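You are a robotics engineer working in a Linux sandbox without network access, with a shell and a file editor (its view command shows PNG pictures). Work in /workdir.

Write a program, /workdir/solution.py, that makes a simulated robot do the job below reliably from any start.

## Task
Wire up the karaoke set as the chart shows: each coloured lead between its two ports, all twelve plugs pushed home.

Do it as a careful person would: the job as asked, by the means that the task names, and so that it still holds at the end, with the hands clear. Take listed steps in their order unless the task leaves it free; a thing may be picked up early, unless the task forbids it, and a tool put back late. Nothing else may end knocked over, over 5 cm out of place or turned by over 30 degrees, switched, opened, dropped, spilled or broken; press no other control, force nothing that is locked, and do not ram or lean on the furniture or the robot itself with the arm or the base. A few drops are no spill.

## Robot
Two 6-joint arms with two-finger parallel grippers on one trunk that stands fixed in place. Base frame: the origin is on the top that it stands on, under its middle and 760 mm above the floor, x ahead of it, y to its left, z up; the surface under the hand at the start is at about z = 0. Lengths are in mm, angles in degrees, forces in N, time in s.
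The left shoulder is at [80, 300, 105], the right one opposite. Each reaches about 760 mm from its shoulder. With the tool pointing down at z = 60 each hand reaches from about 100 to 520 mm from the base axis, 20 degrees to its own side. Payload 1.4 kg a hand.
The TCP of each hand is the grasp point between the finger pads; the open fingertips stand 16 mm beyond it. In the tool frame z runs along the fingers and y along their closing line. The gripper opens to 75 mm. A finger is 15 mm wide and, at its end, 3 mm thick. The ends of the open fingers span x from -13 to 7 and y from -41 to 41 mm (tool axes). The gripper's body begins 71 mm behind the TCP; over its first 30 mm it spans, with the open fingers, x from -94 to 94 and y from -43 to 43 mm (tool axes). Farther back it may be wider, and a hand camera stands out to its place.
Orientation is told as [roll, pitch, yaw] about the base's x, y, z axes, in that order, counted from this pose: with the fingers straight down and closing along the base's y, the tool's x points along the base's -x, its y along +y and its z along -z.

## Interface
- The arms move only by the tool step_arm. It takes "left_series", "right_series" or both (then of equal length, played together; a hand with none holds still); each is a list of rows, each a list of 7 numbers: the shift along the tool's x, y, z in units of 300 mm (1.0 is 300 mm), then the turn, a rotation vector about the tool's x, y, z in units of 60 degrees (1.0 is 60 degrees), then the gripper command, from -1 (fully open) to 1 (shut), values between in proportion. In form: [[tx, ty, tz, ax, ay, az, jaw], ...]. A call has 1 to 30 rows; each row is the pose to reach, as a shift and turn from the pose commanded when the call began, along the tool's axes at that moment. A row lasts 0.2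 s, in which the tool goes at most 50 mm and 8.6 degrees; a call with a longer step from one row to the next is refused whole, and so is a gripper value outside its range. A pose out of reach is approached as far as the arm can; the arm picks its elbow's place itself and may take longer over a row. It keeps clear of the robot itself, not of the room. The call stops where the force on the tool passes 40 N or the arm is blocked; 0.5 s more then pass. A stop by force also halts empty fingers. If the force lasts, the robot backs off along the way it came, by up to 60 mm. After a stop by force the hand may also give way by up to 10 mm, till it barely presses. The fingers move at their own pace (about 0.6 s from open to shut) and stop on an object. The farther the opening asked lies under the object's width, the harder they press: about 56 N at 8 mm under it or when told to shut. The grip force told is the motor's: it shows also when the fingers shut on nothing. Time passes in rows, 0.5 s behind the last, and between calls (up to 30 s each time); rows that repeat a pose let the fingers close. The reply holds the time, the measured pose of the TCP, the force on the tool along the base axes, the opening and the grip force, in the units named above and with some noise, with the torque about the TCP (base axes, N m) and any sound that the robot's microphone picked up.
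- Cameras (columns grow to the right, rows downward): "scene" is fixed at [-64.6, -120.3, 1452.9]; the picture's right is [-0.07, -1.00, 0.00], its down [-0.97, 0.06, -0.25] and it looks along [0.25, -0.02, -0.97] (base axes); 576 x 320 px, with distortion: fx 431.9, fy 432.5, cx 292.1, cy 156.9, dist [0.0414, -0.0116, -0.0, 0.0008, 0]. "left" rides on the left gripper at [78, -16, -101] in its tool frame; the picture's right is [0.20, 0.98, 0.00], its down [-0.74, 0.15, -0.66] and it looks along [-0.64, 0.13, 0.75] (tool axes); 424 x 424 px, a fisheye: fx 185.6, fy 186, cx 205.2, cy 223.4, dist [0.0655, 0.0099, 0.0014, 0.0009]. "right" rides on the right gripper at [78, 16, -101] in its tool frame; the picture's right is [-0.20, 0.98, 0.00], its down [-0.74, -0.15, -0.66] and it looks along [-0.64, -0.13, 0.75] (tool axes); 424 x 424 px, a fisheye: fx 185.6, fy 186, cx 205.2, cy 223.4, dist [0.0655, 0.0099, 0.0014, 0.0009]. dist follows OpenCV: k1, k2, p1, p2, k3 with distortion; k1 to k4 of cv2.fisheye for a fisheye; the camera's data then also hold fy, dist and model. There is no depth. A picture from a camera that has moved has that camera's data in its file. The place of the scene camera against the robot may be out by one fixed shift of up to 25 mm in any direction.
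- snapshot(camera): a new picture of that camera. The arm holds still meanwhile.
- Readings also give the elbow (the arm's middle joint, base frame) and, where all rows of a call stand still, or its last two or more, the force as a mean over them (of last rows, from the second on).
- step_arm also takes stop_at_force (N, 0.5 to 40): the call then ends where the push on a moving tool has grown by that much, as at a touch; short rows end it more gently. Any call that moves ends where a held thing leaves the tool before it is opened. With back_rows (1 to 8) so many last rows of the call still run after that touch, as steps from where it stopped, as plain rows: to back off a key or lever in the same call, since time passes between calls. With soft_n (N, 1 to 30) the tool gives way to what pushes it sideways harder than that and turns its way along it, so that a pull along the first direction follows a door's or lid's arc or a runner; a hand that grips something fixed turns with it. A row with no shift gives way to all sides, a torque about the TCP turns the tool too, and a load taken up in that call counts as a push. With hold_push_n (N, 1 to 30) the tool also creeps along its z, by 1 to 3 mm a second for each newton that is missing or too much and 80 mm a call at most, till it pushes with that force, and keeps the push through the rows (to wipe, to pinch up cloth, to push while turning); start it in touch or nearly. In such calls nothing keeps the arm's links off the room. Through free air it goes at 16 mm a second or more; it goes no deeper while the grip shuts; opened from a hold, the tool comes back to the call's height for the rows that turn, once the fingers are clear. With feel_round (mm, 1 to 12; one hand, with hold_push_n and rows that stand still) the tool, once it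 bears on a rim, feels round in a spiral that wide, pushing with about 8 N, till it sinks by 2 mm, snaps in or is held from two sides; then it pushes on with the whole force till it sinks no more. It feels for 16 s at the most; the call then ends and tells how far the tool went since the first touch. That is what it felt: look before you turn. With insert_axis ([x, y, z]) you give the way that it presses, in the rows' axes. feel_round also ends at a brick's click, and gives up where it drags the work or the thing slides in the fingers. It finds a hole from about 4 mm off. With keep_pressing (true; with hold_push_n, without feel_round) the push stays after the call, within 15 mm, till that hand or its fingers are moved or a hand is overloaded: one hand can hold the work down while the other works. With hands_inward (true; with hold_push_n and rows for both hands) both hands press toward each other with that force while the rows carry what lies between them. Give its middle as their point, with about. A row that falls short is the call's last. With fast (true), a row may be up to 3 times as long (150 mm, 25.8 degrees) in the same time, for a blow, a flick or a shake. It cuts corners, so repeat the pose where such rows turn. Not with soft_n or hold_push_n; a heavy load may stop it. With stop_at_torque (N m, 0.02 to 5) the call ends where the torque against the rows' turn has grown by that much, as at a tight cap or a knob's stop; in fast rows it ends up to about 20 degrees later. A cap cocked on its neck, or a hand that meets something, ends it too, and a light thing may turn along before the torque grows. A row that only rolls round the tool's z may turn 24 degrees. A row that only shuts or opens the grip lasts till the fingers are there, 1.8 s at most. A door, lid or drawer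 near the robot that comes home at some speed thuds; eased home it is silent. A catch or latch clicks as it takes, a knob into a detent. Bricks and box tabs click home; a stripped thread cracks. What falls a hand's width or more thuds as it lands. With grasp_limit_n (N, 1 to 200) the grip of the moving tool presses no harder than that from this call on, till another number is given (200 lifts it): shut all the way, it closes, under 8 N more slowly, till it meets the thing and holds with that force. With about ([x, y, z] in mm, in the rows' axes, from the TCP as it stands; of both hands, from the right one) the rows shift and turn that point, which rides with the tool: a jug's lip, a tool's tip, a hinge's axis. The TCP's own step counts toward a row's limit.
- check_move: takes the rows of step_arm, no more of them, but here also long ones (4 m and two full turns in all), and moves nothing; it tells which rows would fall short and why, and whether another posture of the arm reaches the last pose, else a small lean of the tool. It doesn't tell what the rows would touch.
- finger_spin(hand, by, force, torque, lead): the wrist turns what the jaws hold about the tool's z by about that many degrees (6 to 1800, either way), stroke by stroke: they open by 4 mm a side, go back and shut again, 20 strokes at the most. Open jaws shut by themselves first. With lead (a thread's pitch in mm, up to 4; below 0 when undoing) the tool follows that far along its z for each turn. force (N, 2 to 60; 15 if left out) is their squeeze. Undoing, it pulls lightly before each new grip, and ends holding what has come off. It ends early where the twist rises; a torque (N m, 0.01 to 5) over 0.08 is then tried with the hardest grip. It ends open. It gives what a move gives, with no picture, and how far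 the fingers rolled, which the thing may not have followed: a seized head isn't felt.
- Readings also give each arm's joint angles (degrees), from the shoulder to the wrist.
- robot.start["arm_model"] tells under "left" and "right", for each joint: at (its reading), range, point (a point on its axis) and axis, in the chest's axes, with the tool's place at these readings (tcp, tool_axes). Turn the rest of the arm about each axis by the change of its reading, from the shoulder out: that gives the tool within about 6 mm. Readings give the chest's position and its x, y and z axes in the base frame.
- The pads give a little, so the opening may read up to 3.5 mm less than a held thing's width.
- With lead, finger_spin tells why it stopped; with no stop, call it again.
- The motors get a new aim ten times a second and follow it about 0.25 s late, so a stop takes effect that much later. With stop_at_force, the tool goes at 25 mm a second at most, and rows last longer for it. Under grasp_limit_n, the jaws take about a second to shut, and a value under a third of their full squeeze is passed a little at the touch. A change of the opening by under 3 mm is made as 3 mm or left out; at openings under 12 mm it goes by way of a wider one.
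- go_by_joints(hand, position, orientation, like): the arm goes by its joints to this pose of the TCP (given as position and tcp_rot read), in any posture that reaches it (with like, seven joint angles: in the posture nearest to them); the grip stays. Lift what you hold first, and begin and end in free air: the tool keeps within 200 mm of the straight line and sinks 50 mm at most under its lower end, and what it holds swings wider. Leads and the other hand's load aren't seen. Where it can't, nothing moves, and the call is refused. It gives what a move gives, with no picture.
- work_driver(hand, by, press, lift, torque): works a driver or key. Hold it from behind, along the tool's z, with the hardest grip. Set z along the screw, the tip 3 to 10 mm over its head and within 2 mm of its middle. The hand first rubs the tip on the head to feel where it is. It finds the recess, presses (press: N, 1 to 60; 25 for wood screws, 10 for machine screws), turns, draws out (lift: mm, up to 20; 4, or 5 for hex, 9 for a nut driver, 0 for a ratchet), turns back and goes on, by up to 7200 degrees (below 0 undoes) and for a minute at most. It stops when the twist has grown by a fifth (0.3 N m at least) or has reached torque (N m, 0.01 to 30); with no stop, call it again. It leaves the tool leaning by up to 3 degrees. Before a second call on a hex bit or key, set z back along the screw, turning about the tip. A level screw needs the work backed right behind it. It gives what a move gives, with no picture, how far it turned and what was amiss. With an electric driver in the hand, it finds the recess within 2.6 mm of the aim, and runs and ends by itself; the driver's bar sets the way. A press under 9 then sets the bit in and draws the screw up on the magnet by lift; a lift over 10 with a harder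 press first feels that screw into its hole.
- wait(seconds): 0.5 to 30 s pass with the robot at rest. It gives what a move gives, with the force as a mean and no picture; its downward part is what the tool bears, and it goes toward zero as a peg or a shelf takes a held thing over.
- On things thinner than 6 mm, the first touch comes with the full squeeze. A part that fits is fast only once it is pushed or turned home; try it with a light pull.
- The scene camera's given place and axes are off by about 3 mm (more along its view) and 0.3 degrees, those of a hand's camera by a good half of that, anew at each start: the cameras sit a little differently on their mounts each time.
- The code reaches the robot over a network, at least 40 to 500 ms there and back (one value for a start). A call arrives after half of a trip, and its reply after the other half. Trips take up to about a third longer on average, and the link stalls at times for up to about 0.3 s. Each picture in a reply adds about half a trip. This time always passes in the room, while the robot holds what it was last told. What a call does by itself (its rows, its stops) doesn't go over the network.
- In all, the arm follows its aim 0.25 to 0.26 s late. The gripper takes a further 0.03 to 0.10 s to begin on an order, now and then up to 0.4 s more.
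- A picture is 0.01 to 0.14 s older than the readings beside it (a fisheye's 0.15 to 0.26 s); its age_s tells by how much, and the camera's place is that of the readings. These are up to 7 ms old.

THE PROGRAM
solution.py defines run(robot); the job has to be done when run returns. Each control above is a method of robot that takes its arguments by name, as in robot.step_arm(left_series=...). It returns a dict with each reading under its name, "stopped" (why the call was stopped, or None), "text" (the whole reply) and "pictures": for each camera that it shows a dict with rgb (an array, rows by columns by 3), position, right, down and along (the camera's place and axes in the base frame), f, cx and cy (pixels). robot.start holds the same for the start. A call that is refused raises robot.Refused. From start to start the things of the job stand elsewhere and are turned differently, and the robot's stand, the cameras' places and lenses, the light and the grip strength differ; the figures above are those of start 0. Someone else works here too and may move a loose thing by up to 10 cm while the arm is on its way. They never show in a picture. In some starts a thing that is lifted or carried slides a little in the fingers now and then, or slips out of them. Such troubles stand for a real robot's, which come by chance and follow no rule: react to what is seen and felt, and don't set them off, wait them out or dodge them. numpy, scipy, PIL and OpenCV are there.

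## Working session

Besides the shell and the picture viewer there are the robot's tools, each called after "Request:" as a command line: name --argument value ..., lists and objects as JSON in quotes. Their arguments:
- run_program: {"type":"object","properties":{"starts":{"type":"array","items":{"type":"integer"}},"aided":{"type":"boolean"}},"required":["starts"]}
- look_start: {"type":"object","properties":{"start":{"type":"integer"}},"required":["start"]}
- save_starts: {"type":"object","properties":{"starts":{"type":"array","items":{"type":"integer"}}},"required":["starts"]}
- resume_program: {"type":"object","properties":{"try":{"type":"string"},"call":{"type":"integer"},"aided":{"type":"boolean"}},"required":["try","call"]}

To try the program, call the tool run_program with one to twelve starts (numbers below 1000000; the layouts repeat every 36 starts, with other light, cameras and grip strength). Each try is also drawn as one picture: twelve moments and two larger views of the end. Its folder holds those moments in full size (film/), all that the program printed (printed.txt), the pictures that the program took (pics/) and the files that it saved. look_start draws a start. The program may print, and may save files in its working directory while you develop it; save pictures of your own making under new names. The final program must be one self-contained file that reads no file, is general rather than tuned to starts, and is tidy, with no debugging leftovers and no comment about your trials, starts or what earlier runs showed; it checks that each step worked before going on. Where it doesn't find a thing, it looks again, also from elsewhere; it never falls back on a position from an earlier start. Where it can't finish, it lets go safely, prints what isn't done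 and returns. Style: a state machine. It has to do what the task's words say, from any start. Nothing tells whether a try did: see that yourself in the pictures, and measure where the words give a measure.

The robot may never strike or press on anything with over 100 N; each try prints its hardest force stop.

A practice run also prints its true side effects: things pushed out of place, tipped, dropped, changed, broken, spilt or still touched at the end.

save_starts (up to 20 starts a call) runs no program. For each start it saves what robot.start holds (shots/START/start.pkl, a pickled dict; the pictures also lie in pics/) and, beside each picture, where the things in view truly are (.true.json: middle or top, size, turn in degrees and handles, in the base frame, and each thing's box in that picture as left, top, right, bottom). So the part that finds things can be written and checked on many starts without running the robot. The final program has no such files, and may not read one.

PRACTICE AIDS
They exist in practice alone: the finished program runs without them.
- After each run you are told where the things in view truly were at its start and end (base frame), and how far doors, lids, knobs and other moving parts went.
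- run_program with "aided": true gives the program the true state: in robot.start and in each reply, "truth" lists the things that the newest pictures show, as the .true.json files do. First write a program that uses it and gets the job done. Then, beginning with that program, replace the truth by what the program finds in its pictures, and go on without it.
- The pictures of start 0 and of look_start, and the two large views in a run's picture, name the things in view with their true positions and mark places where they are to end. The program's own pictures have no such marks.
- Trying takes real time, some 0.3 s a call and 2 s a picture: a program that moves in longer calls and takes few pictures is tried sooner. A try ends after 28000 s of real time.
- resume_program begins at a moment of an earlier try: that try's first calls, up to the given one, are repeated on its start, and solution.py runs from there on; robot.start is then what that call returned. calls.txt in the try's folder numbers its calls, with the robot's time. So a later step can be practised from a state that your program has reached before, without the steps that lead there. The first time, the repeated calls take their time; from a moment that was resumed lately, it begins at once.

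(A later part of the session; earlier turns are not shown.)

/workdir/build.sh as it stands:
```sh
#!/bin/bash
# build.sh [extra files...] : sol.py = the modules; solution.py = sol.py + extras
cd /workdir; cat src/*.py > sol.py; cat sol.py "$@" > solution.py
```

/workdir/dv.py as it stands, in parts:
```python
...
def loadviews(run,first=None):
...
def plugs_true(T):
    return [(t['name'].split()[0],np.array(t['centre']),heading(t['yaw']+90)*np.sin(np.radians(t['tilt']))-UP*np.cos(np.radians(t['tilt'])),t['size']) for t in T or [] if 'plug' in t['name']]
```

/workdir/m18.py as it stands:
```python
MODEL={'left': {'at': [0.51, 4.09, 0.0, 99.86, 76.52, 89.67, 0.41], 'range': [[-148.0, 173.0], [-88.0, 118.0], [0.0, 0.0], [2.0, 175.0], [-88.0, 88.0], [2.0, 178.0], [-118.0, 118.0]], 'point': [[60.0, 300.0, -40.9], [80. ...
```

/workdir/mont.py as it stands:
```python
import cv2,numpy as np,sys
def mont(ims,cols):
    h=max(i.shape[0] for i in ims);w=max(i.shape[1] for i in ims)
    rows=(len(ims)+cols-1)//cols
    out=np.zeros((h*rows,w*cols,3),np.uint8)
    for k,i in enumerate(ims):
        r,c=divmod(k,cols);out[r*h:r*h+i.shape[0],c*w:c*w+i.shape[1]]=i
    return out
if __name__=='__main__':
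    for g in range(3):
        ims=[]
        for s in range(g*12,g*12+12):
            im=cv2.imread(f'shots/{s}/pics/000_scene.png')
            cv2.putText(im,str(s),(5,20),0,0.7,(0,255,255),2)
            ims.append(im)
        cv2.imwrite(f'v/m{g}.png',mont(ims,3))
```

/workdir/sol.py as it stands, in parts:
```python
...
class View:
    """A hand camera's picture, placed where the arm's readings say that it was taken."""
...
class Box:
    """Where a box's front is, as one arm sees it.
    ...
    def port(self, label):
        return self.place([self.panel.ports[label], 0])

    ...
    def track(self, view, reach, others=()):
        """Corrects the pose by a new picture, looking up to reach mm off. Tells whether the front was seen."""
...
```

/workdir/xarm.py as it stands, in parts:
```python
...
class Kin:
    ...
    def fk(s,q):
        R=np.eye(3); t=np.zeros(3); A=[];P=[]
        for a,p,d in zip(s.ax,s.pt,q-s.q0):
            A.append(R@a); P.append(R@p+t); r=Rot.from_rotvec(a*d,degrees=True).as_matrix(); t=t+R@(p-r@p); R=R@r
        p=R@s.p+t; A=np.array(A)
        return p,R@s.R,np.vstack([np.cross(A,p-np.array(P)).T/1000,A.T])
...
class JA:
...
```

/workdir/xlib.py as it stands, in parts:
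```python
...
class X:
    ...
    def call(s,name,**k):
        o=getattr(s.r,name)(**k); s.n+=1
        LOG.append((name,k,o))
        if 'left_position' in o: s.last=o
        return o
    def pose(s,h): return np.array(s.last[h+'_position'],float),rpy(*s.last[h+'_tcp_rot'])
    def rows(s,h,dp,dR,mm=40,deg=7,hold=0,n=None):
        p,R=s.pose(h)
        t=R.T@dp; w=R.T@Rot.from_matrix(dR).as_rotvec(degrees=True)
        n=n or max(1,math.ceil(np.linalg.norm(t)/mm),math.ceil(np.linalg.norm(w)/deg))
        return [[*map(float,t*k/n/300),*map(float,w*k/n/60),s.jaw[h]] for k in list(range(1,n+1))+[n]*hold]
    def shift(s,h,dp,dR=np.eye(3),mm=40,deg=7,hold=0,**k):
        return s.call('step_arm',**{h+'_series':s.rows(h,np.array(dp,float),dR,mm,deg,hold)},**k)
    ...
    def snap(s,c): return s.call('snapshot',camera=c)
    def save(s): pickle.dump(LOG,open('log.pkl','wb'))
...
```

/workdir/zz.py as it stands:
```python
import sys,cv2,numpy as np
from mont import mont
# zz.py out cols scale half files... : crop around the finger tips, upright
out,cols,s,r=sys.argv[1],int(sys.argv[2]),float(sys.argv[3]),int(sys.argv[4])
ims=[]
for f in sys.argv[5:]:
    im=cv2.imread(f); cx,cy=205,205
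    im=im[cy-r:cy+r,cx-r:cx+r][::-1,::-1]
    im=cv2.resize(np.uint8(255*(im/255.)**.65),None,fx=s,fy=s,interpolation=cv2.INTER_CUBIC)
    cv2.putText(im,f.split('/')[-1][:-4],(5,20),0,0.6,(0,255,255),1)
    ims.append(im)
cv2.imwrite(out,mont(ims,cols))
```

View /workdir/v/a.png

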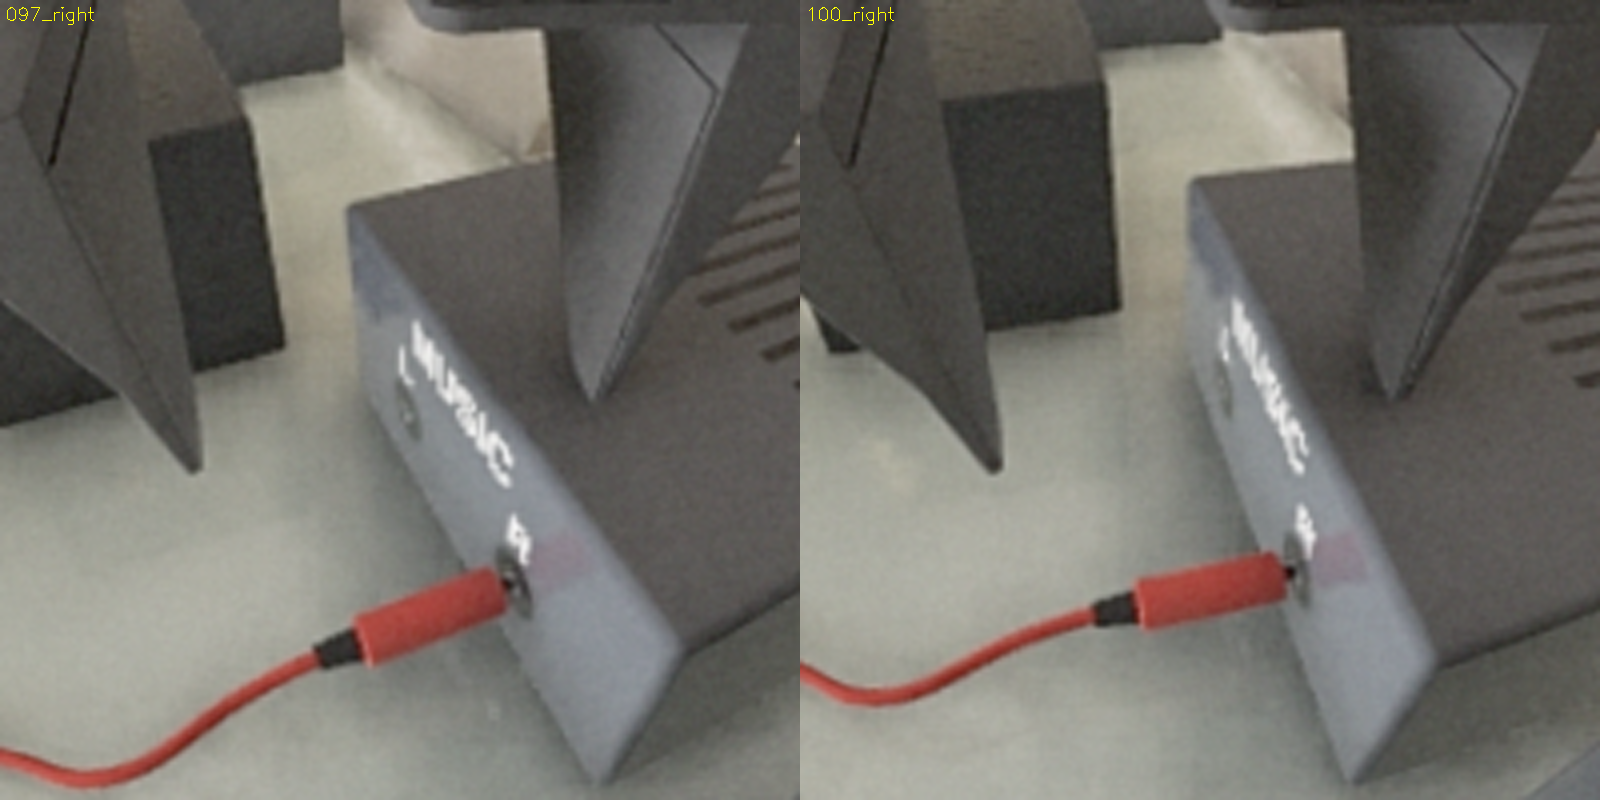

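```bash
cd /workdir && cat > t2.py <<'EOF'
from dv import *
import sys
V=loadviews(sys.argv[1])
b=Box('MUSIC',[457.5,-425.2,32.7,-2,0,.4])
for v in V:
    if v.h!='right': continue
    b.covariance=b.covariance+np.diag([9,4,4,0,0,.5])
    ok=b.track(v,8)
    P=[p for p in plugs_true(v.truth) if p[0]=='red']; P=min(P,key=lambda p:np.linalg.norm(p[1]-v.tool_position)) if P else None
    print(v.call,ok,b.pose,'port-tcp',b.port('R')-v.tool_position,'%.1f'%b.score,P[1] if P else '',v.read['right_finger_force'],v.tool_position)
EOF
python3 t2.py 016_start18; python3 zz.py v/a.png 3 3 85 $(ls runs/016_start18/pics/*_right.png | tail -7 | head -6)
```

```text
1 True [ 457.23 -425.29   32.78   -1.7    -0.69    0.21] port-tcp [ 51.13   2.02 -10.42] 3.6  53.0 [ 406.2 -457.3   44.1]
3 True [ 457.12 -425.23   32.72   -1.68   -0.98    0.1 ] port-tcp [ 49.95  -0.51 -10.2 ] 3.6  53.0 [ 407.2 -454.7   43.8]
5 True [ 457.08 -425.33   32.72   -1.65   -1.12   -0.05] port-tcp [48.84  0.08 -9.62] 3.6  52.9 [ 408.2 -455.4   43.2]
7 True [ 457.39 -425.22   32.63   -1.7    -1.09    0.04] port-tcp [ 48.09   0.89 -10.28] 3.6  52.9 [ 409.3 -456.1   43.8]
9 True [ 457.4  -425.22   32.86   -1.78   -0.93   -0.07] port-tcp [ 44.15  -0.3  -12.41] 3.6  52.9 [ 413.2 -454.9   46.2]
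11 True [ 457.73 -425.05   33.13   -1.95   -0.65    0.23] port-tcp [ 43.64  -0.63 -11.85] 4.5  53.1 [ 414.2 -454.4   46. ]
13 True [ 458.03 -424.95   33.37   -2.01   -0.59    0.35] port-tcp [ 42.2   -0.93 -11.58] 4.5  52.6 [ 416. -454.   46.]
15 True [ 457.96 -425.14   32.61   -2.01   -0.45    0.26] port-tcp [ 42.29  -1.02 -11.84] 4.5  53.3 [ 415.8 -454.1   45.5]
17 True [ 457.9  -424.69   32.77   -1.92   -0.44    0.33] port-tcp [ 41.57  -0.97 -11.42] 4.5  52.6 [ 416.5 -453.7   45.2]
19 True [ 457.57 -424.27   32.23   -1.83   -0.51    0.21] port-tcp [ 40.17  -1.16 -11.91] 4.5  53.6 [ 417.5 -453.1   45.1]
21 True [ 457.73 -424.06   32.08   -1.81   -0.44    0.33] port-tcp [ 40.4   -1.15 -11.77] 4.5  53.3 [ 417.5 -452.9   44.8]
23 True [ 457.7  -424.03   32.73   -1.76   -0.54    0.25] port-tcp [ 38.42  -0.91 -11.24] 4.5  52.9 [ 419.4 -453.1   44.9]
25 True [ 457.5  -424.53   32.27   -1.76   -0.54    0.14] port-tcp [ 37.07  -1.42 -10.91] 4.5  53.1 [ 420.5 -453.1   44.1]
27 True [ 457.51 -424.49   32.27   -1.84   -0.56    0.29] port-tcp [ 36.95  -1.37 -10.37] 4.5  52.8 [ 420.7 -453.1   43.6]
29 True [ 458.23 -424.19   32.42   -1.76   -0.58    0.29] port-tcp [ 36.87  -1.48 -10.66] 4.5  53.2 [ 421.5 -452.7   44. ]
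31 True [ 458.52 -423.43   33.04   -1.69   -0.51    0.4 ] port-tcp [ 36.52  -0.82 -10.28] 4.5  52.4 [ 422.2 -452.6   44.2]
33 True [ 458.73 -423.19   33.24   -1.66   -0.5     0.42] port-tcp [ 36.34  -0.88 -10.19] 4.5  53.4 [ 422.6 -452.3   44.3]
35 True [ 459.22 -423.28   33.65   -1.64   -0.49    0.45] port-tcp [36.34 -0.87 -9.89] 4.5  52.8 [ 423.1 -452.4   44.4]
37 True [ 459.58 -423.05   33.72   -1.6    -0.59    0.5 ] port-tcp [36.24 -0.74 -9.94] 4.5  52.7 [ 423.6 -452.3   44.5]
39 True [ 472.48 -424.41   35.31   -1.82   -0.55    1.74] port-tcp [35.48 -0.58 -8.54] 4.5  53.1 [ 437.9 -453.8   44.8]
41 True [ 481.82 -424.31   34.53   -2.02   -0.76    1.38] port-tcp [33.33 -0.68 -8.01] 4.6  53.0 [ 449.2 -453.6   43.6]
43 True [ 485.77 -424.83   33.87   -2.77   -0.43    0.37] port-tcp [29.76 -1.19 -7.18] 4.5  52.9 [ 456.2 -453.6   42.5]
48 True [ 487.35 -427.9    32.89   -1.77   -1.26    1.63] port-tcp [ 55.69  -3.17 -34.78] 6.4  0.1 [ 432.5 -454.7   68.6]
```

View /workdir/v/a.png

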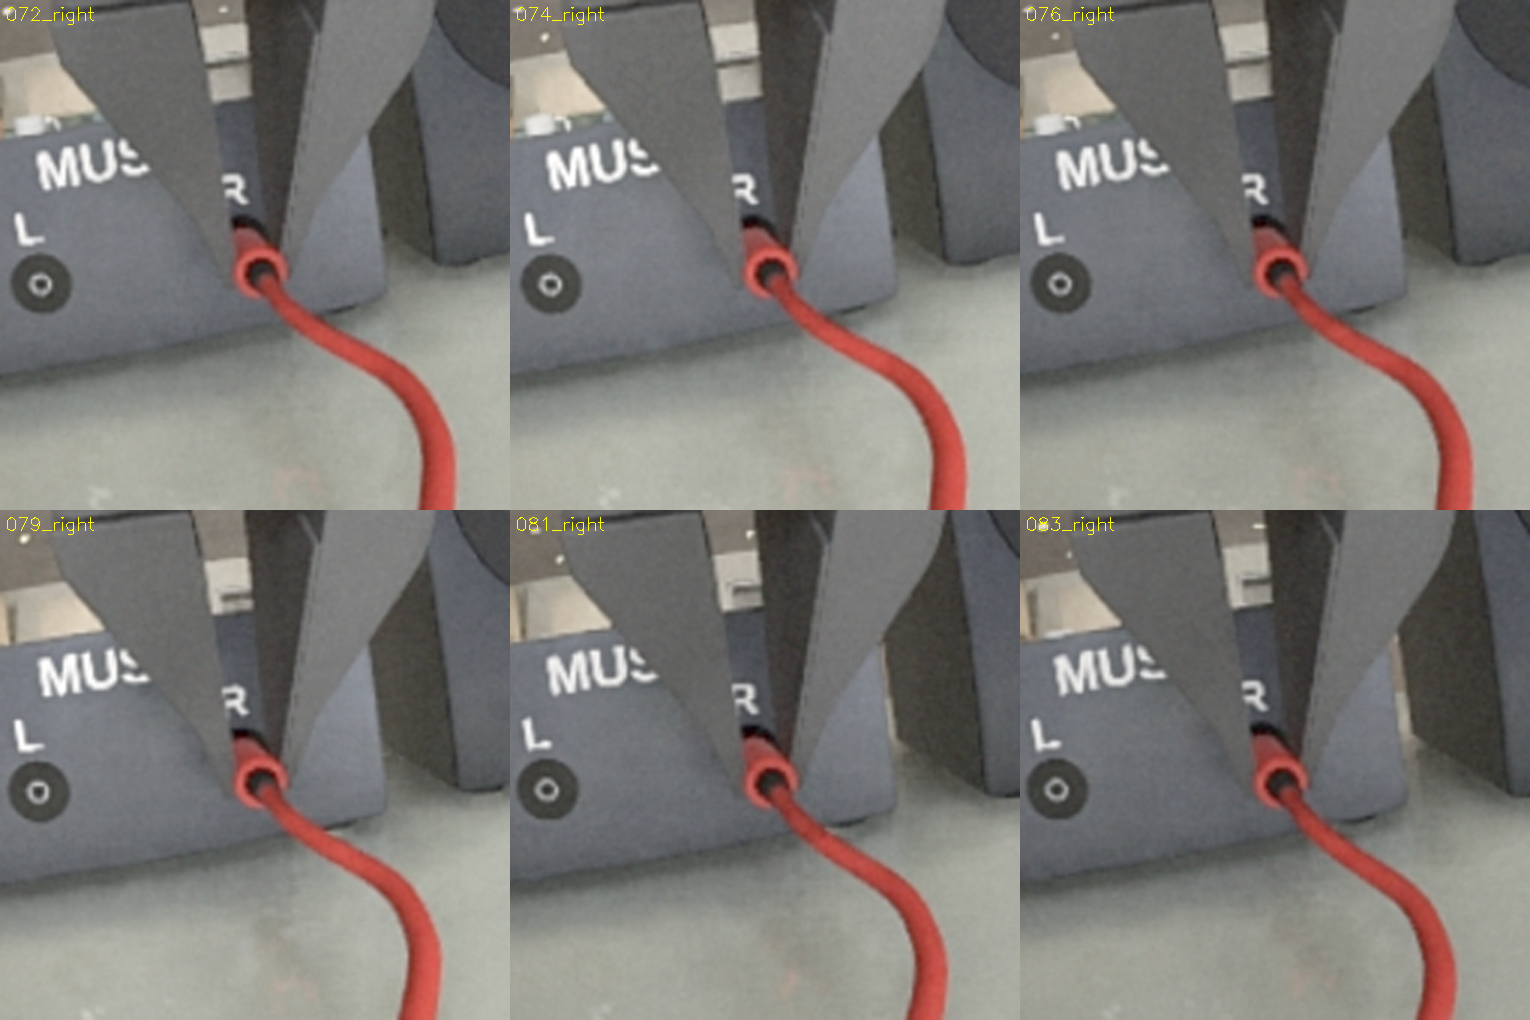

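```bash
cd /workdir && cat runs/014_start18/printed.txt | cut -c1-200 | tail -45; echo; cat runs/013_start18/printed.txt | cut -c1-200 | tail -32
```

```text
down [254.0, -176.4, 25.5] [-0.2, -44.8, 0.3] F [-0.15, 1.22, 0.79] [-0.03, 0.02, -0.02] 
down [254.8, -176.8, 22.9] [-0.2, -44.8, 0.3] F [-0.4, 1.66, 1.1] [-0.04, 0.03, -0.07] 
down [254.5, -176.3, 19.8] [-0.2, -44.9, 0.3] F [-0.53, 0.5, 2.21] [-0.03, 0.02, 0.0] 
down [254.6, -176.4, 19.6] [-0.2, -44.9, 0.3] F [-2.33, -0.15, 5.92] [0.05, 0.11, 0.02] 
lifted [253.4, -177.9, 57.7] [-0.6, -44.5, 0.7] F [1.35, -0.29, -2.42] [-0.01, -0.03, 0.02] 13.9
   true [278.0, -183.0, 45.0] 0.0 89 [36.0, 53.0]
at [292.0, -98.6, 41.8] [0.1, -45.3, 0.1] F [-1.68, -1.3, -0.23] [-0.02, 0.02, -0.01]    true [317.0, -103.0, 29.0] 0.0 90 [20.0, 37.0]
F0.0 tip [ 2.9  0.  -0.2]  [294.9, -98.6, 41.6] [0.1, -45.3, 0.1] F [-2.09, -1.51, -0.26] [-0.01, 0.0, -0.02]    true [320.0, -103.0, 29.0] 0.0 90 [20.0, 37.0]
F0.0 tip [ 5.01  0.61 -0.8 ]  [297.0, -98.1, 41.0] [0.1, -45.3, 0.2] F [-2.59, -1.5, -0.28] [0.03, -0.11, -0.08]    true [322.0, -103.0, 28.0] 0.0 90 [20.0, 36.0]
F0.0 tip [6.65 2.57 0.35]  [298.7, -96.5, 42.6] [0.5, -44.9, 0.2] F [-2.87, -1.67, -1.01] [-0.01, 0.05, -0.01]    true [324.0, -101.0, 29.0] 0.0 90 [21.0, 38.0]
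F0.0 tip [7.16 2.68 0.35]  [299.2, -96.6, 42.6] [0.5, -44.9, 0.4] F [-4.27, 0.21, 1.14] [0.02, -0.2, -0.05]    true [324.0, -101.0, 29.0] 0.0 90 [21.0, 38.0]
F1.5 tip [7.26 2.39 0.16]  [299.3, -96.8, 42.4] [0.4, -44.9, 0.4] F [-5.11, -1.45, 1.01] [-0.01, -0.08, 0.03]    true [324.0, -101.0, 29.0] 0.0 90 [21.0, 38.0]
F3.0 tip [12.9   2.63  1.98]  [304.8, -95.6, 43.1] [1.1, -46.0, -1.1] F [-1.97, -0.26, -1.22] [-0.01, 0.15, 0.05]    true [330.0, -100.0, 30.0] 0.0 91 [21.0, 38.0]
F3.0 tip [16.68  2.6   1.71]  [308.6, -95.5, 42.9] [0.6, -45.9, -0.8] F [-3.3, 0.25, -1.74] [-0.01, 0.02, 0.01]    true [333.0, -100.0, 30.0] -1.0 91 [21.0, 38.0]
F3.0 tip [18.65  2.55  1.71]  [310.6, -95.7, 43.1] [0.3, -45.7, -0.4] F [-5.1, -0.88, -0.91] [0.0, 0.0, -0.06]    true [335.0, -100.0, 30.0] 0.0 90 [21.0, 38.0]
F3.0 tip [21.16  2.54  1.62]  [313.1, -95.6, 42.9] [0.3, -45.8, -0.5] F [-5.32, -1.67, -0.31] [-0.02, 0.0, -0.04]    true [338.0, -100.0, 30.0] 0.0 91 [21.0, 38.0]
F3.0 tip [23.15  2.38  1.82]  [315.1, -95.8, 43.2] [0.1, -45.7, -0.3] F [-5.9, -1.48, -0.43] [0.09, -0.07, -0.04]    true [339.0, -100.0, 30.0] 0.0 90 [21.0, 38.0]
F3.0 tip [24.46  2.31  1.74]  [316.4, -96.0, 43.1] [-0.1, -45.7, 0.0] F [-7.42, -2.18, 1.05] [0.0, -0.12, -0.07]    true [341.0, -100.0, 30.0] 0.0 90 [21.0, 38.0]
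F3.0 tip [24.84  2.13  1.64]  [316.8, -96.2, 43.1] [-0.2, -45.6, 0.1] F [-8.34, -1.85, 0.68] [0.02, -0.16, -0.11]    true [341.0, -100.0, 30.0] 0.0 90 [21.0, 38.0]
F4.5 tip [25.22  1.96  1.73]  [317.2, -96.6, 43.4] [-0.3, -45.4, 0.4] F [-9.33, -0.59, 0.53] [0.05, -0.16, -0.02]    true [341.0, -100.0, 30.0] 0.0 90 [22.0, 38.0]
F6.0 tip [25.61  1.63  1.93]  [317.6, -96.8, 43.6] [-0.2, -45.4, 0.2] F [-8.54, 1.4, 1.41] [-0.08, -0.03, -0.09]    true [341.0, -100.0, 30.0] 0.0 90 [22.0, 38.0]
F7.5 tip [26.44  1.44  2.33]  [318.4, -97.1, 43.9] [-0.2, -45.5, 0.3] F [-9.56, 1.33, 2.08] [-0.17, -0.01, -0.03]    true [342.0, -100.0, 30.0] 0.0 90 [22.0, 38.0]
F9.0 tip [26.95  1.03  2.64]  [318.9, -97.4, 44.1] [-0.2, -45.6, 0.2] F [-11.08, 1.15, 0.5] [-0.08, -0.01, -0.05]    true [342.0, -100.0, 30.0] 0.0 90 [22.0, 38.0]
F10.5 tip [30.82  0.94  2.91]  [322.8, -97.2, 44.4] [0.3, -45.6, -0.5] F [-10.64, 1.25, -0.66] [-0.08, 0.16, -0.05]    true [346.0, -100.0, 30.0] 0.0 90 [22.0, 38.0]
F10.5 tip [33.11  0.81  2.68]  [325.1, -97.5, 44.3] [0.6, -45.5, -0.6] F [-11.86, -0.94, -1.58] [-0.07, 0.12, -0.01]    true [348.0, -100.0, 30.0] 0.0 90 [22.0, 38.0]
TEXT ['heard: snap']
F10.5 tip [35.99  0.61  2.79]  [328.0, -97.5, 44.4] [0.5, -45.5, -0.7] F [-12.67, -1.79, -1.29] [-0.05, 0.11, 0.0]    true [351.0, -100.0, 30.0] 0.0 90 [22.0, 38.0]
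F10.5 tip [37.51  0.75  2.9 ]  [329.5, -97.5, 44.5] [0.3, -45.5, -0.4] F [-14.95, -2.42, -0.48] [0.01, -0.12, -0.09]    true [352.0, -100.0, 30.0] 0.0 90 [22.0, 38.0]
F10.5 tip [37.59  0.75  2.79]  [329.6, -97.5, 44.5] [0.3, -45.4, -0.4] F [-15.81, -1.94, -0.39] [-0.03, -0.14, -0.11]    true [352.0, -100.0, 30.0] 0.0 90 [22.0, 38.0]
F12.0 tip [39.78  0.88  3.08]  [331.8, -97.1, 44.7] [0.7, -45.5, -1.0] F [-13.54, -1.27, -1.66] [0.03, 0.02, -0.1]    true [354.0, -99.0, 30.0] 0.0 90 [22.0, 38.0]
F12.0 tip [41.06  1.38  3.07]  [333.1, -96.6, 44.8] [0.7, -45.4, -1.0] F [-16.17, -2.15, -1.78] [0.04, -0.01, -0.14]    true [355.0, -99.0, 30.0] 0.0 90 [22.0, 38.0]
F12.0 tip [41.16  1.29  3.07]  [333.2, -96.7, 44.8] [0.6, -45.4, -0.9] F [-15.33, -0.07, 1.0] [-0.01, 0.02, -0.17]    true [355.0, -99.0, 30.0] 0.0 90 [22.0, 38.0]
relaxed [330.6, -94.6, 43.7] [0.4, -44.5, -0.2] F [-1.29, -0.1, 0.84] [0.03, -0.05, -0.01]    true [355.0, -99.0, 30.0] 0.0 89 [22.0, 39.0]
-2 tip [36.88  5.84  0.73]  [329.0, -93.0, 43.2] [0.6, -44.7, -0.1] F [2.12, 0.82, 2.16] [0.0, 0.01, 0.02]    true [355.0, -99.0, 30.0] 0.0 90 [22.0, 38.0]
-4 tip [36.11  6.83  0.44]  [328.2, -91.8, 42.7] [0.6, -44.9, -0.3] F [4.77, -1.53, -0.63] [0.01, 0.05, 0.02]    true [355.0, -99.0, 30.0] -1.0 90 [22.0, 38.0]
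-6 tip [35.42  7.65  0.05]  [327.5, -91.1, 42.3] [0.5, -44.9, -0.1] F [6.52, -1.53, 0.33] [0.04, 0.03, 0.06]    true [355.0, -99.0, 30.0] -1.0 90 [22.0, 38.0]
-8 tip [34.75  7.68 -0.45]  [326.9, -91.0, 42.1] [0.3, -44.6, 0.0] F [6.1, -2.99, 0.91] [0.1, -0.09, 0.02]    true [355.0, -99.0, 30.0] -1.0 90 [22.0, 38.0]
92 right goto [ 320 -101  105] err [-0.3  0.7  3.7] [ 0.4 -0.8  0.1] F [-5.0, -2.8, -2.7] None t 80.8

in [327.4, -96.4, 44.3] [-0.6, -29.8, 0.4] F [-8.73, -0.45, 0.02] [-0.01, -0.05, -0.06]    true [340.0, -100.0, 31.0] 0.0 89 [22.0, 39.0]
26 left goto [370 176 150] err [-0.4 -1.1  3. ] [-0.1 -0.7 -0.2] F [-4.3, 3.1, -3.9] None t 81.7
28 left goto [370  60 160] err [3.  3.1 1.5] [ 0.1 -0.1  0.5] F [0.9, -2.3, 0.6] None t 84.9
29 left goto [445 -30 150] err [-6.8  4.  -1.8] [-0.1  0.4  1.9] F [-3.8, 4.2, -1.5] None t 86.6
30 left goto [445 -95 140] err [-7.2 65.1  9.2] [-0.4 -0.1  6.4] F [-1.2, 1.0, -1.4] None t 87.4
L [437.5, -29.8, 120.2] [-0.5, -24.7, -78.4] F [6.46, -5.0, 2.34] [0.02, 0.03, 0.06] 
L [437.1, -29.5, 113.6] [-0.6, -24.7, -78.5] F [5.64, -3.79, 1.88] [0.01, 0.02, 0.04] 
L [437.7, -29.4, 106.8] [-0.5, -24.6, -78.5] F [3.05, -2.36, 0.96] [0.01, 0.0, 0.05] 
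L [437.9, -29.9, 101.0] [-0.5, -24.6, -78.5] F [4.84, -3.45, 1.82] [0.03, 0.02, 0.03] 
L [437.4, -29.7, 95.5] [-0.5, -24.7, -78.6] F [5.85, -4.15, 2.9] [0.06, 0.06, 0.01] 
L [437.4, -29.6, 95.3] [-0.2, -25.0, -78.6] F [4.21, -2.95, 3.41] [0.11, 0.08, 0.0] 
L [437.2, -29.6, 95.0] [0.1, -25.4, -78.8] F [4.71, -3.47, 5.66] [0.1, 0.05, 0.01] 
6 tip [23.87  0.99  0.78]  [327.7, -96.5, 44.3] [-0.4, -29.7, 0.2] F [-7.34, -0.06, 0.09] [-0.04, 0.01, 0.01]    true [341.0, -100.0, 30.0] 0.0 89 [22.0, 39.0]
8 tip [25.31  0.56  0.96]  [329.1, -97.1, 44.3] [-0.4, -29.9, 0.4] F [-10.91, -0.85, -0.39] [0.0, 0.03, -0.05]    true [341.0, -100.0, 30.0] 0.0 89 [22.0, 39.0]
10 tip [34.02  1.73  2.03]  [337.6, -95.5, 44.3] [0.8, -31.1, -0.9] F [-8.82, 0.51, -1.69] [0.03, 0.16, -0.03]    true [350.0, -98.0, 30.0] -1.0 90 [22.0, 38.0]
12 tip [55.14  7.09  3.38]  [358.7, -87.2, 44.9] [3.2, -31.9, -5.8] F [-14.08, 0.72, -4.76] [-0.2, -0.1, -0.82]    true [370.0, -90.0, 30.0] -5.0 90 [22.0, 38.0]
relaxed [355.6, -85.0, 43.3] [3.7, -31.3, -6.1] F [-2.39, -1.0, 0.26] [0.01, -0.14, -0.23]    true [370.0, -90.0, 30.0] -5.0 90 [22.0, 38.0]
-2 tip [50.97 10.19  1.1 ]  [354.7, -84.5, 43.7] [3.1, -30.7, -5.3] F [-2.38, 0.77, -1.53] [0.38, -0.92, -0.76]    true [371.0, -90.0, 31.0] -5.0 89 [23.0, 39.0]
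-4 tip [49.51 11.17  1.14]  [353.3, -83.7, 44.1] [2.8, -30.3, -4.9] F [-1.24, -0.64, -3.16] [0.38, -0.89, -0.66]    true [371.0, -90.0, 31.0] -5.0 89 [23.0, 39.0]
-6 tip [47.98 11.27  0.06]  [351.8, -83.6, 43.2] [2.5, -30.1, -4.7] F [2.65, -0.35, -2.25] [0.34, -0.88, -0.55]    true [370.0, -90.0, 31.0] -5.0 89 [23.0, 39.0]
-8 tip [45.87 10.97 -0.44]  [349.7, -84.2, 42.8] [1.8, -30.0, -3.9] F [4.4, 0.67, -1.04] [0.3, -0.99, -0.53]    true [369.0, -91.0, 30.0] -5.0 89 [22.0, 38.0]
-10 tip [43.07 10.77 -1.14]  [346.9, -84.9, 42.2] [1.3, -29.9, -3.0] F [6.61, 0.9, 0.39] [0.12, -0.5, -0.41]    true [366.0, -92.0, 30.0] -4.0 89 [22.0, 38.0]
-12 tip [37.82 10.13 -1.3 ]  [341.7, -86.3, 42.4] [0.8, -29.5, -1.8] F [10.73, 1.53, 1.28] [-0.01, -0.23, -0.26]    true [362.0, -93.0, 30.0] -3.0 89 [22.0, 39.0]
-14 tip [31.14  9.35 -1.84]  [335.1, -88.0, 42.3] [0.4, -29.0, -0.5] F [12.23, 0.7, 2.11] [0.09, -0.27, -0.13]    true [355.0, -95.0, 31.0] -2.0 89 [22.0, 39.0]
-16 tip [21.62  7.88 -2.57]  [325.7, -90.2, 42.1] [0.0, -28.4, 0.6] F [13.28, 0.53, 2.67] [0.14, -0.38, -0.02]    true [347.0, -97.0, 31.0] -1.0 89 [22.0, 39.0]
```

```bash
cd /workdir && sed -i 's/v=View(o\[.pictures.\]\[h\],p,R,x.last\[h+._width.\]); ok=b.track(v,8)/v=View(o["pictures"][h],p,R,x.last[h+"_width"]); b.covariance=b.covariance+np.diag([16,4,4,0,0,.5]); ok=b.track(v,8)/; s/push(x,h,b,.R.,45.3,14,5)/push(x,h,b,"R",45.3,14,1)/; s/F+=1.5/F+=1./' e13.py && ./build.sh xlib.py xarm.py xdo.py m18.py e13.py
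```

```text
(no output)
```

Request:
resume_program --try "015_start18" --call 28

```text
start 18: the program ran to its end; ended at 105 s after 87 calls; force stops 0; side effects: none; picture: runs/018_start18/film.png
truly, at the start (base frame, mm): blue lead middle [170.0, 43.0, 3.0]; blue plug middle [281.0, -175.0, 8.0], turned -90.0 degrees; blue plug middle [265.0, 266.0, 8.0], turned -89.0 degrees; yellow lead middle [171.0, 47.0, 5.0]; yellow plug middle [273.0, -129.0, 8.0], turned -90.0 degrees; yellow plug middle [240.0, 228.0, 8.0], turned -86.0 degrees; green lead middle [174.0, 54.0, 3.0]; green plug middle [241.0, -90.0, 8.0], turned -98.0 degrees; green plug middle [249.0, 180.0, 8.0], turned -98.0 degrees; purple lead middle [208.0, -460.0, 2.0]; purple plug middle [268.0, -320.0, 6.0], turned -86.0 degrees; purple plug middle [275.0, -593.0, 6.0], turned -87.0 degrees; red lead middle [201.0, -452.0, 2.0]; red plug middle [282.0, -275.0, 6.0], turned -90.0 degrees; red plug middle [282.0, -630.0, 6.0], turned -90.0 degrees; orange lead middle [133.0, -445.0, 3.0]
truly, at the end (base frame, mm): blue lead middle [170.0, 43.0, 3.0]; blue plug middle [281.0, -175.0, 8.0], turned -90.0 degrees; blue plug middle [265.0, 266.0, 8.0], turned -89.0 degrees; yellow lead middle [171.0, 47.0, 5.0]; yellow plug middle [273.0, -129.0, 8.0], turned -90.0 degrees; yellow plug middle [240.0, 228.0, 8.0], turned -86.0 degrees; green lead middle [174.0, 54.0, 3.0]; green plug middle [241.0, -90.0, 8.0], turned -98.0 degrees; green plug middle [249.0, 180.0, 8.0], turned -98.0 degrees; purple lead middle [221.0, -463.0, 2.0]; purple plug middle [309.0, -343.0, 6.0], turned -99.0 degrees; purple plug middle [275.0, -594.0, 6.0], turned -87.0 degrees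; red lead middle [447.0, -424.0, 8.0]; red plug middle [296.0, -270.0, 7.0], turned -8.0 degrees; red plug middle [663.0, -511.0, 6.0], turned -79.0 degrees; orange lead middle [133.0, -445.0, 3.0]
.76 -0.22  1.96] [-0.06, -0.05, -0.06] [-1.2, -45.3, -0.9] 
F11.0 gap -58.4 side 19.3 up -2.3 box [ 4.51 -0.65  1.28] 1.6 f [-10.4    0.57   0.96] [-0.07, 0.0, -0.1] [-1.5, -45.4, -0.8] 
F11.0 gap -63.7 side 21.5 up 1.3 box [ 4.51 -0.65  1.28] 1.6 f [-10.58   0.69   0.69] [-0.03, -0.01, -0.09] [-1.3, -45.4, -0.8] 
F11.0 gap -68.1 side 23.1 up 5.1 box [ 4.51 -0.65  1.28] 1.6 f [-10.56  -0.53   0.79] [-0.03, -0.05, -0.09] [-1.2, -45.4, -0.8] 
F11.0 gap -73.2 side 24.7 up 8.6 box [ 4.51 -0.65  1.28] 1.6 f [-9.9   0.48  0.57] [-0.01, -0.09, -0.04] [-1.1, -45.6, -0.7] 
F11.0 gap -77.0 side 26.7 up 13.1 box [ 4.51 -0.65  1.28] 1.6 f [-10.69  -0.91   1.95] [-0.01, -0.11, -0.1] [-1.0, -45.7, -1.1] 
F11.0 gap -83.0 side 29.4 up 14.9 box [ 4.51 -0.65  1.28] 1.6 f [-10.67   0.     0.78] [0.04, -0.06, -0.02] [-1.4, -45.9, -0.6] 
F11.0 gap -89.3 side 31.1 up 16.0 box [ 4.51 -0.65  1.28] 1.6 f [-12.28   1.19   1.83] [-0.19, -0.21, -0.21] [-1.7, -45.9, -0.4] 
F11.0 gap -95.2 side 30.0 up 15.9 box [ 4.51 -0.65  1.28] 1.6 f [-13.1    1.26   1.88] [-0.29, -0.26, -0.29] [-1.0, -45.8, -0.7] 
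F11.0 gap -101.1 side 28.8 up 14.4 box [ 4.51 -0.65  1.28] 1.6 f [-12.85  -0.53   1.64] [-0.17, -0.22, -0.27] [-0.5, -46.2, -1.0] 
F11.0 gap -102.2 side 28.2 up 14.7 box [ 4.51 -0.65  1.28] 1.6 f [-17.28   1.48   1.41] [-0.14, -0.47, -0.52] [0.9, -45.2, -2.9] 
F11.0 gap -114.5 side 27.2 up 8.8 box [ 4.51 -0.65  1.28] 1.6 f [-8.4  -2.6   0.66] [0.08, 0.07, -0.16] [-0.2, -47.6, -1.1] 
F11.0 gap -127.7 side 31.6 up 3.4 box [ 4.51 -0.65  1.28] 1.6 f [-8.6  -1.71 -0.5 ] [0.13, -0.04, -0.08] [-1.4, -48.1, -0.6] 
F11.0 gap -138.4 side 34.7 up 2.6 box [ 4.51 -0.65  1.28] 1.6 f [-10.73   1.17   0.06] [-0.22, -0.19, -0.42] [-0.9, -46.9, -1.5] 
F11.0 gap -147.8 side 36.4 up 4.0 box [ 4.51 -0.65  1.28] 1.6 f [-11.67   0.87   0.51] [-0.08, -0.23, -0.33] [-0.7, -46.5, -1.7] 
F11.0 gap -158.3 side 37.7 up 5.4 box [ 4.51 -0.65  1.28] 1.6 f [-9.96 -0.67  1.36] [-0.1, -0.2, -0.34] [-1.2, -46.8, -0.8] 
F11.0 gap -168.9 side 40.2 up 5.7 box [ 4.51 -0.65  1.28] 1.6 f [-10.83   0.4    0.48] [-0.13, -0.23, -0.34] [-1.0, -46.7, -1.4] 
F11.0 gap -180.4 side 42.4 up 5.2 box [ 4.51 -0.65  1.28] 1.6 f [-10.91  -0.36   1.4 ] [-0.1, -0.21, -0.34] [-1.2, -47.2, -1.4] 
F11.0 gap -196.5 side 45.4 up 3.1 box [ 4.51 -0.65  1.28] 1.6 f [-9.85 -0.7   0.51] [-0.1, -0.22, -0.36] [-1.6, -47.9, -1.0] 
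F11.0 gap -213.5 side 48.4 up 0.2 box [ 4.51 -0.65  1.28] 1.6 f [-11.88   1.03   0.52] [-0.1, -0.36, -0.35] [-1.5, -48.3, -0.7]
```

```bash
cd /workdir && head -24 runs/018_start18/printed.txt | cut -c1-170
```

```text
F0.0 gap 4.8 side -1.0 up 0.3 box [-0.24  0.12 -0.1 ] 0.2 f [-0.06 -1.15  0.26] [0.05, 0.01, 0.03] [-0.2, -44.9, -1.5] 
F0.0 gap 3.9 side -0.4 up 0.7 box [-0.19  0.01 -0.17] 0.0 f [-2.58  0.96 -0.6 ] [0.02, -0.01, 0.07] [-0.1, -44.8, -1.5] 
F1.0 gap -0.1 side 1.4 up -3.1 box [-0.34 -0.11  0.08] 0.1 f [-2.6   1.22 -0.82] [-0.13, -0.04, 0.03] [-0.7, -45.6, -1.2] 
F1.0 gap 0.3 side 1.4 up -3.2 box [ 0.25  0.18 -0.05] 0.2 f [-4.38  1.27 -0.76] [-0.04, -0.08, 0.06] [0.0, -44.9, -1.7] 
F2.0 gap -0.1 side 1.3 up -3.0 box [0.23 0.37 0.11] 0.2 f [-5.    0.08 -0.03] [-0.02, -0.1, 0.07] [-0.1, -44.7, -1.7] 
F3.0 gap -0.4 side 1.1 up -3.0 box [0.39 0.46 0.34] 0.2 f [-4.99 -0.32  1.01] [-0.02, -0.07, 0.07] [-0.1, -44.7, -1.6] 
F4.0 gap -0.4 side 1.0 up -3.0 box [0.53 0.58 0.43] 0.2 f [-7.42  0.5  -0.06] [0.03, -0.1, 0.0] [0.0, -44.8, -1.7] 
F5.0 gap -0.3 side 1.1 up -2.8 box [0.73 0.75 0.75] 0.4 f [-8.44  0.52  0.93] [-0.01, -0.04, 0.04] [0.0, -44.8, -1.8] 
F6.0 gap 0.3 side 1.4 up -3.1 box [1.32 1.01 0.65] 0.4 f [-7.87  0.36  0.87] [0.0, 0.05, -0.02] [-0.3, -44.6, -1.7] 
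F7.0 gap 0.2 side 1.2 up -3.0 box [1.41 0.89 0.96] 0.4 f [-8.88  0.31  1.06] [0.02, 0.1, -0.03] [-0.1, -44.6, -2.0] 
F8.0 gap 0.3 side 1.2 up -2.8 box [1.83 1.07 1.2 ] 0.5 f [-9.8  -0.37  1.  ] [0.01, 0.07, 0.05] [-0.2, -44.6, -1.9] 
F9.0 gap 0.2 side 1.3 up -2.5 box [2.14 1.23 1.26] 0.6 f [-11.56  -0.5    4.65] [0.07, 0.08, -0.01] [-0.3, -44.8, -1.8] 
F10.0 gap -0.3 side 0.2 up -5.1 box [ 4.31 -0.68  1.37] 1.4 f [-10.02   0.23   0.8 ] [0.01, 0.14, -0.01] [-0.9, -45.6, -1.0] 
F10.0 gap -0.3 side 0.2 up -5.3 box [ 4.51 -0.65  1.28] 1.6 f [-14.02   1.61  -0.34] [0.04, 0.09, 0.0] [-0.6, -45.3, -1.2] 
F11.0 gap -14.6 side 4.0 up -17.4 box [ 4.51 -0.65  1.28] 1.6 f [-10.27   0.74  -1.27] [0.02, 0.24, -0.05] [-2.8, -48.6, 1.0] 
F11.0 gap -29.3 side 7.8 up -25.3 box [ 4.51 -0.65  1.28] 1.6 f [-11.21   0.87  -1.85] [0.01, -0.01, -0.04] [-2.0, -48.1, 0.5] 
F11.0 gap -37.4 side 9.3 up -24.0 box [ 4.51 -0.65  1.28] 1.6 f [-10.76  -0.15  -0.58] [-0.04, -0.12, -0.01] [-1.0, -46.4, -0.3] 
F11.0 gap -42.0 side 10.7 up -19.7 box [ 4.51 -0.65  1.28] 1.6 f [-10.58  -0.27   0.7 ] [-0.01, -0.04, -0.02] [-1.0, -45.7, -0.8] 
F11.0 gap -46.4 side 12.7 up -14.9 box [ 4.51 -0.65  1.28] 1.6 f [-10.81  -0.47   0.48] [0.0, -0.09, -0.04] [-1.1, -45.4, -0.7] 
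F11.0 gap -49.9 side 14.5 up -9.8 box [ 4.51 -0.65  1.28] 1.6 f [-10.88  -0.49   0.86] [-0.02, -0.11, -0.02] [-1.3, -45.2, -0.9] 
F11.0 gap -53.9 side 16.4 up -5.7 box [ 4.51 -0.65  1.28] 1.6 f [-9.76 -0.22  1.96] [-0.06, -0.05, -0.06] [-1.2, -45.3, -0.9] 
F11.0 gap -58.4 side 19.3 up -2.3 box [ 4.51 -0.65  1.28] 1.6 f [-10.4    0.57   0.96] [-0.07, 0.0, -0.1] [-1.5, -45.4, -0.8] 
F11.0 gap -63.7 side 21.5 up 1.3 box [ 4.51 -0.65  1.28] 1.6 f [-10.58   0.69   0.69] [-0.03, -0.01, -0.09] [-1.3, -45.4, -0.8] 
F11.0 gap -68.1 side 23.1 up 5.1 box [ 4.51 -0.65  1.28] 1.6 f [-10.56  -0.53   0.79] [-0.03, -0.05, -0.09] [-1.2, -45.4, -0.8] 
```

View /workdir/runs/018_start18/film.png

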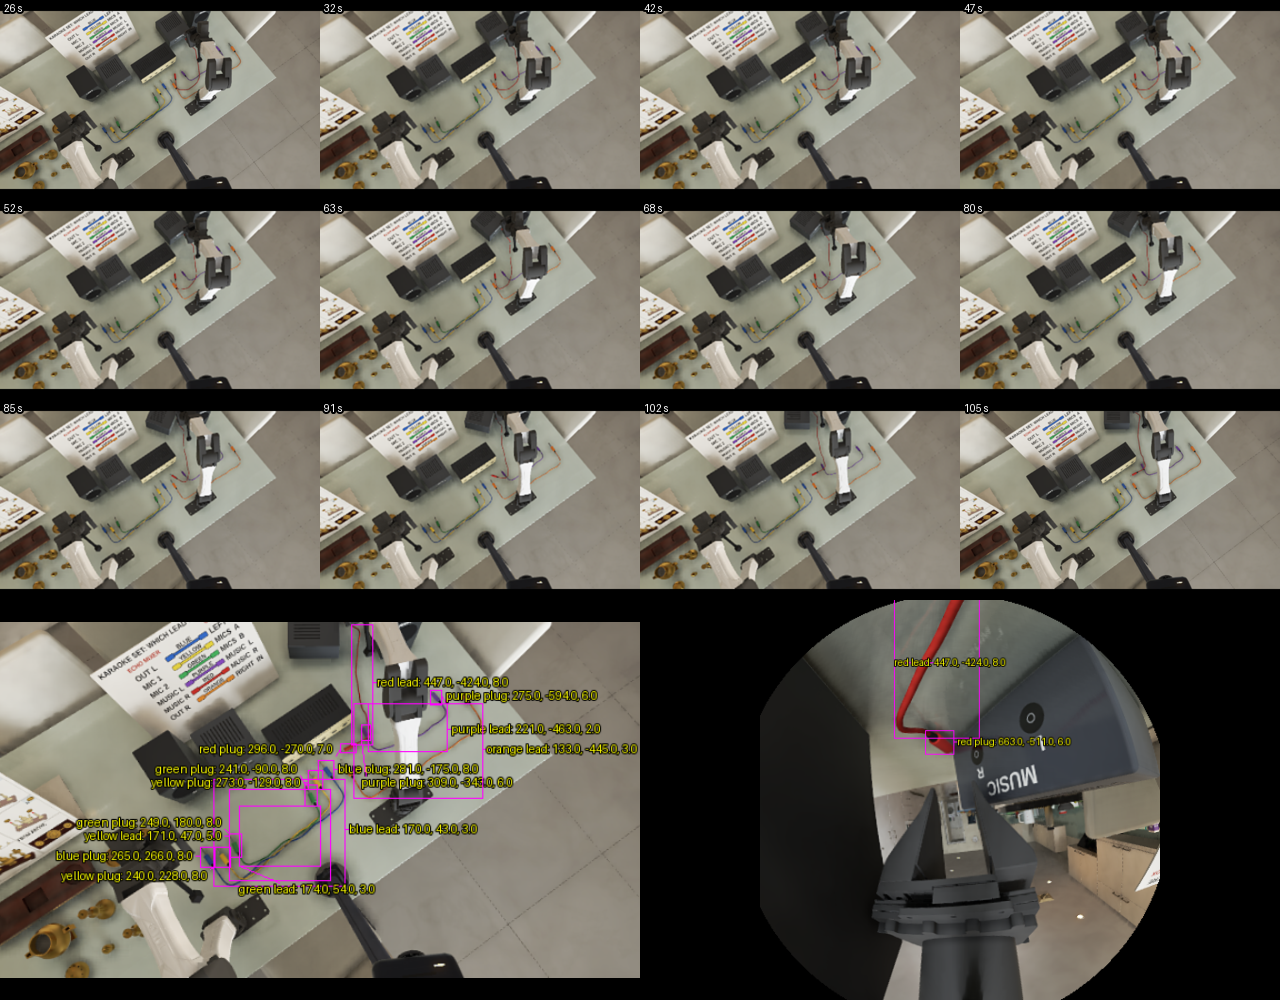

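```bash
cd /workdir && cat > e15.py <<'EOF'
DB=np.array([.15,.33,.32,.55,.27,.2])
def path(a,qs,**k):
    p0,R0_,_=a.k.fk(a.qc); rows=[]
    for q in qs:
        p,R,_=a.k.fk(q); rows.append([*map(float,R0_.T@(p-p0)/300),*map(float,Rot.from_matrix(R0_.T@R).as_rotvec(degrees=True)/60),a.x.jaw[a.h]])
    o=a.x.call('step_arm',**{a.h+'_series':rows},**k); a.qc=qs[-1].copy(); return o
def run(robot):
    x=X(robot); x.jaw['right']=1.; h='right'; rng=np.random.default_rng(0); D=[]
    try:
        b=Box('MUSIC',[457.5,-425.2,32.7,-2,0,.4]); x.shift(h,[-15,0,5],hold=2)
        a=JA(x,h,MODEL); q0=a.qc.copy(); sg=np.array([1,1,-1,1,1,1])
        for mode,(amp,rep,n) in enumerate([(0,1,2),(2.5,1,10),(4,1,12),(2,2,8)]):
            for k in range(14):
                qc=q0+rng.uniform(-1,1,6)*DB*1.5
                qs=[qc+sg*DB*amp*(-1)**i*(1-i/n) for i in range(n) for _ in range(rep)]+[qc]*2
                o=path(a,qs); q=a.q(); o2=x.snap(h); p,R=x.pose(h); v=View(o2['pictures'][h],p,R,10.5); b.covariance=b.covariance+np.diag([4,4,4,.2,.2,.2]); b.track(v,6)
                D.append((mode,qc,q,b.pose.copy(),np.r_[o[h+'_mean force'],o[h+'_moment']]))
            E=np.array([d[2]-d[1] for d in D if d[0]==mode]); B=np.array([d[3] for d in D if d[0]==mode]); P=np.array([a.k.fk(d[2])[0]-a.k.fk(d[1])[0] for d in D if d[0]==mode])
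            print(mode,'mean',E.mean(0),'sd',E.std(0),'tcp sd',P.std(0),'box sd',B.std(0))
    finally: x.save(); pickle.dump(D,open('d.pkl','wb'))
EOF
./build.sh xlib.py xarm.py xdo.py m18.py e15.py
```

```text
(no output)
```

Request:
resume_program --try "015_start18" --call 28

```text
start 18: the program crashed; ended at 55 s after 31 calls; force stops 0; side effects: kk red lead b is still touched; picture: runs/019_start18/film.png
truly, at the start (base frame, mm): blue lead middle [170.0, 43.0, 3.0]; blue plug middle [281.0, -175.0, 8.0], turned -90.0 degrees; blue plug middle [265.0, 266.0, 8.0], turned -89.0 degrees; yellow lead middle [171.0, 47.0, 5.0]; yellow plug middle [273.0, -129.0, 8.0], turned -90.0 degrees; yellow plug middle [240.0, 228.0, 8.0], turned -86.0 degrees; green lead middle [174.0, 54.0, 3.0]; green plug middle [241.0, -90.0, 8.0], turned -98.0 degrees; green plug middle [249.0, 180.0, 8.0], turned -98.0 degrees; purple lead middle [208.0, -460.0, 2.0]; purple plug middle [268.0, -320.0, 6.0], turned -86.0 degrees; purple plug middle [275.0, -593.0, 6.0], turned -87.0 degrees; red lead middle [201.0, -452.0, 2.0]; red plug middle [282.0, -275.0, 6.0], turned -90.0 degrees; red plug middle [282.0, -630.0, 6.0], turned -90.0 degrees; orange lead middle [133.0, -445.0, 3.0]
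truly, at the end (base frame, mm): blue lead middle [170.0, 43.0, 3.0]; blue plug middle [281.0, -175.0, 8.0], turned -90.0 degrees; blue plug middle [265.0, 266.0, 8.0], turned -89.0 degrees; yellow lead middle [171.0, 47.0, 5.0]; yellow plug middle [273.0, -129.0, 8.0], turned -90.0 degrees; yellow plug middle [240.0, 228.0, 8.0], turned -86.0 degrees; green lead middle [174.0, 54.0, 3.0]; green plug middle [241.0, -90.0, 8.0], turned -98.0 degrees; green plug middle [249.0, 180.0, 8.0], turned -98.0 degrees; purple lead middle [208.0, -460.0, 2.0]; purple plug middle [268.0, -320.0, 6.0], turned -86.0 degrees; purple plug middle [275.0, -593.0, 6.0], turned -87.0 degrees; red lead middle [231.0, -362.0, 10.0]; red plug middle [283.0, -269.0, 6.0], turned -119.0 degrees; red plug middle [405.0, -452.0, 30.0], turned -92.0 degrees; orange lead middle [133.0, -445.0, 3.0]
0 mean [-0.07 -0.18  0.28  0.13  0.05 -0.2 ] sd [0.09 0.23 0.22 0.25 0.17 0.12] tcp sd [1.09 1.14 2.15] box sd [0.3  0.67 0.19 0.07 0.15 0.08]
Traceback (most recent call last):
  File "solution.py", line 555, in run
    D.append((mode,qc,q,b.pose.copy(),np.r_[o[h+'_mean force'],o[h+'_moment']]))
                                            ~^^^^^^^^^^^^^^^^^
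KeyError: 'right_mean force'
```

```bash
cd /workdir && sed -i 's/+\[qc\]\*2/+[qc]*3/' e15.py && ./build.sh xlib.py xarm.py xdo.py m18.py e15.py
```

```text
(no output)
```

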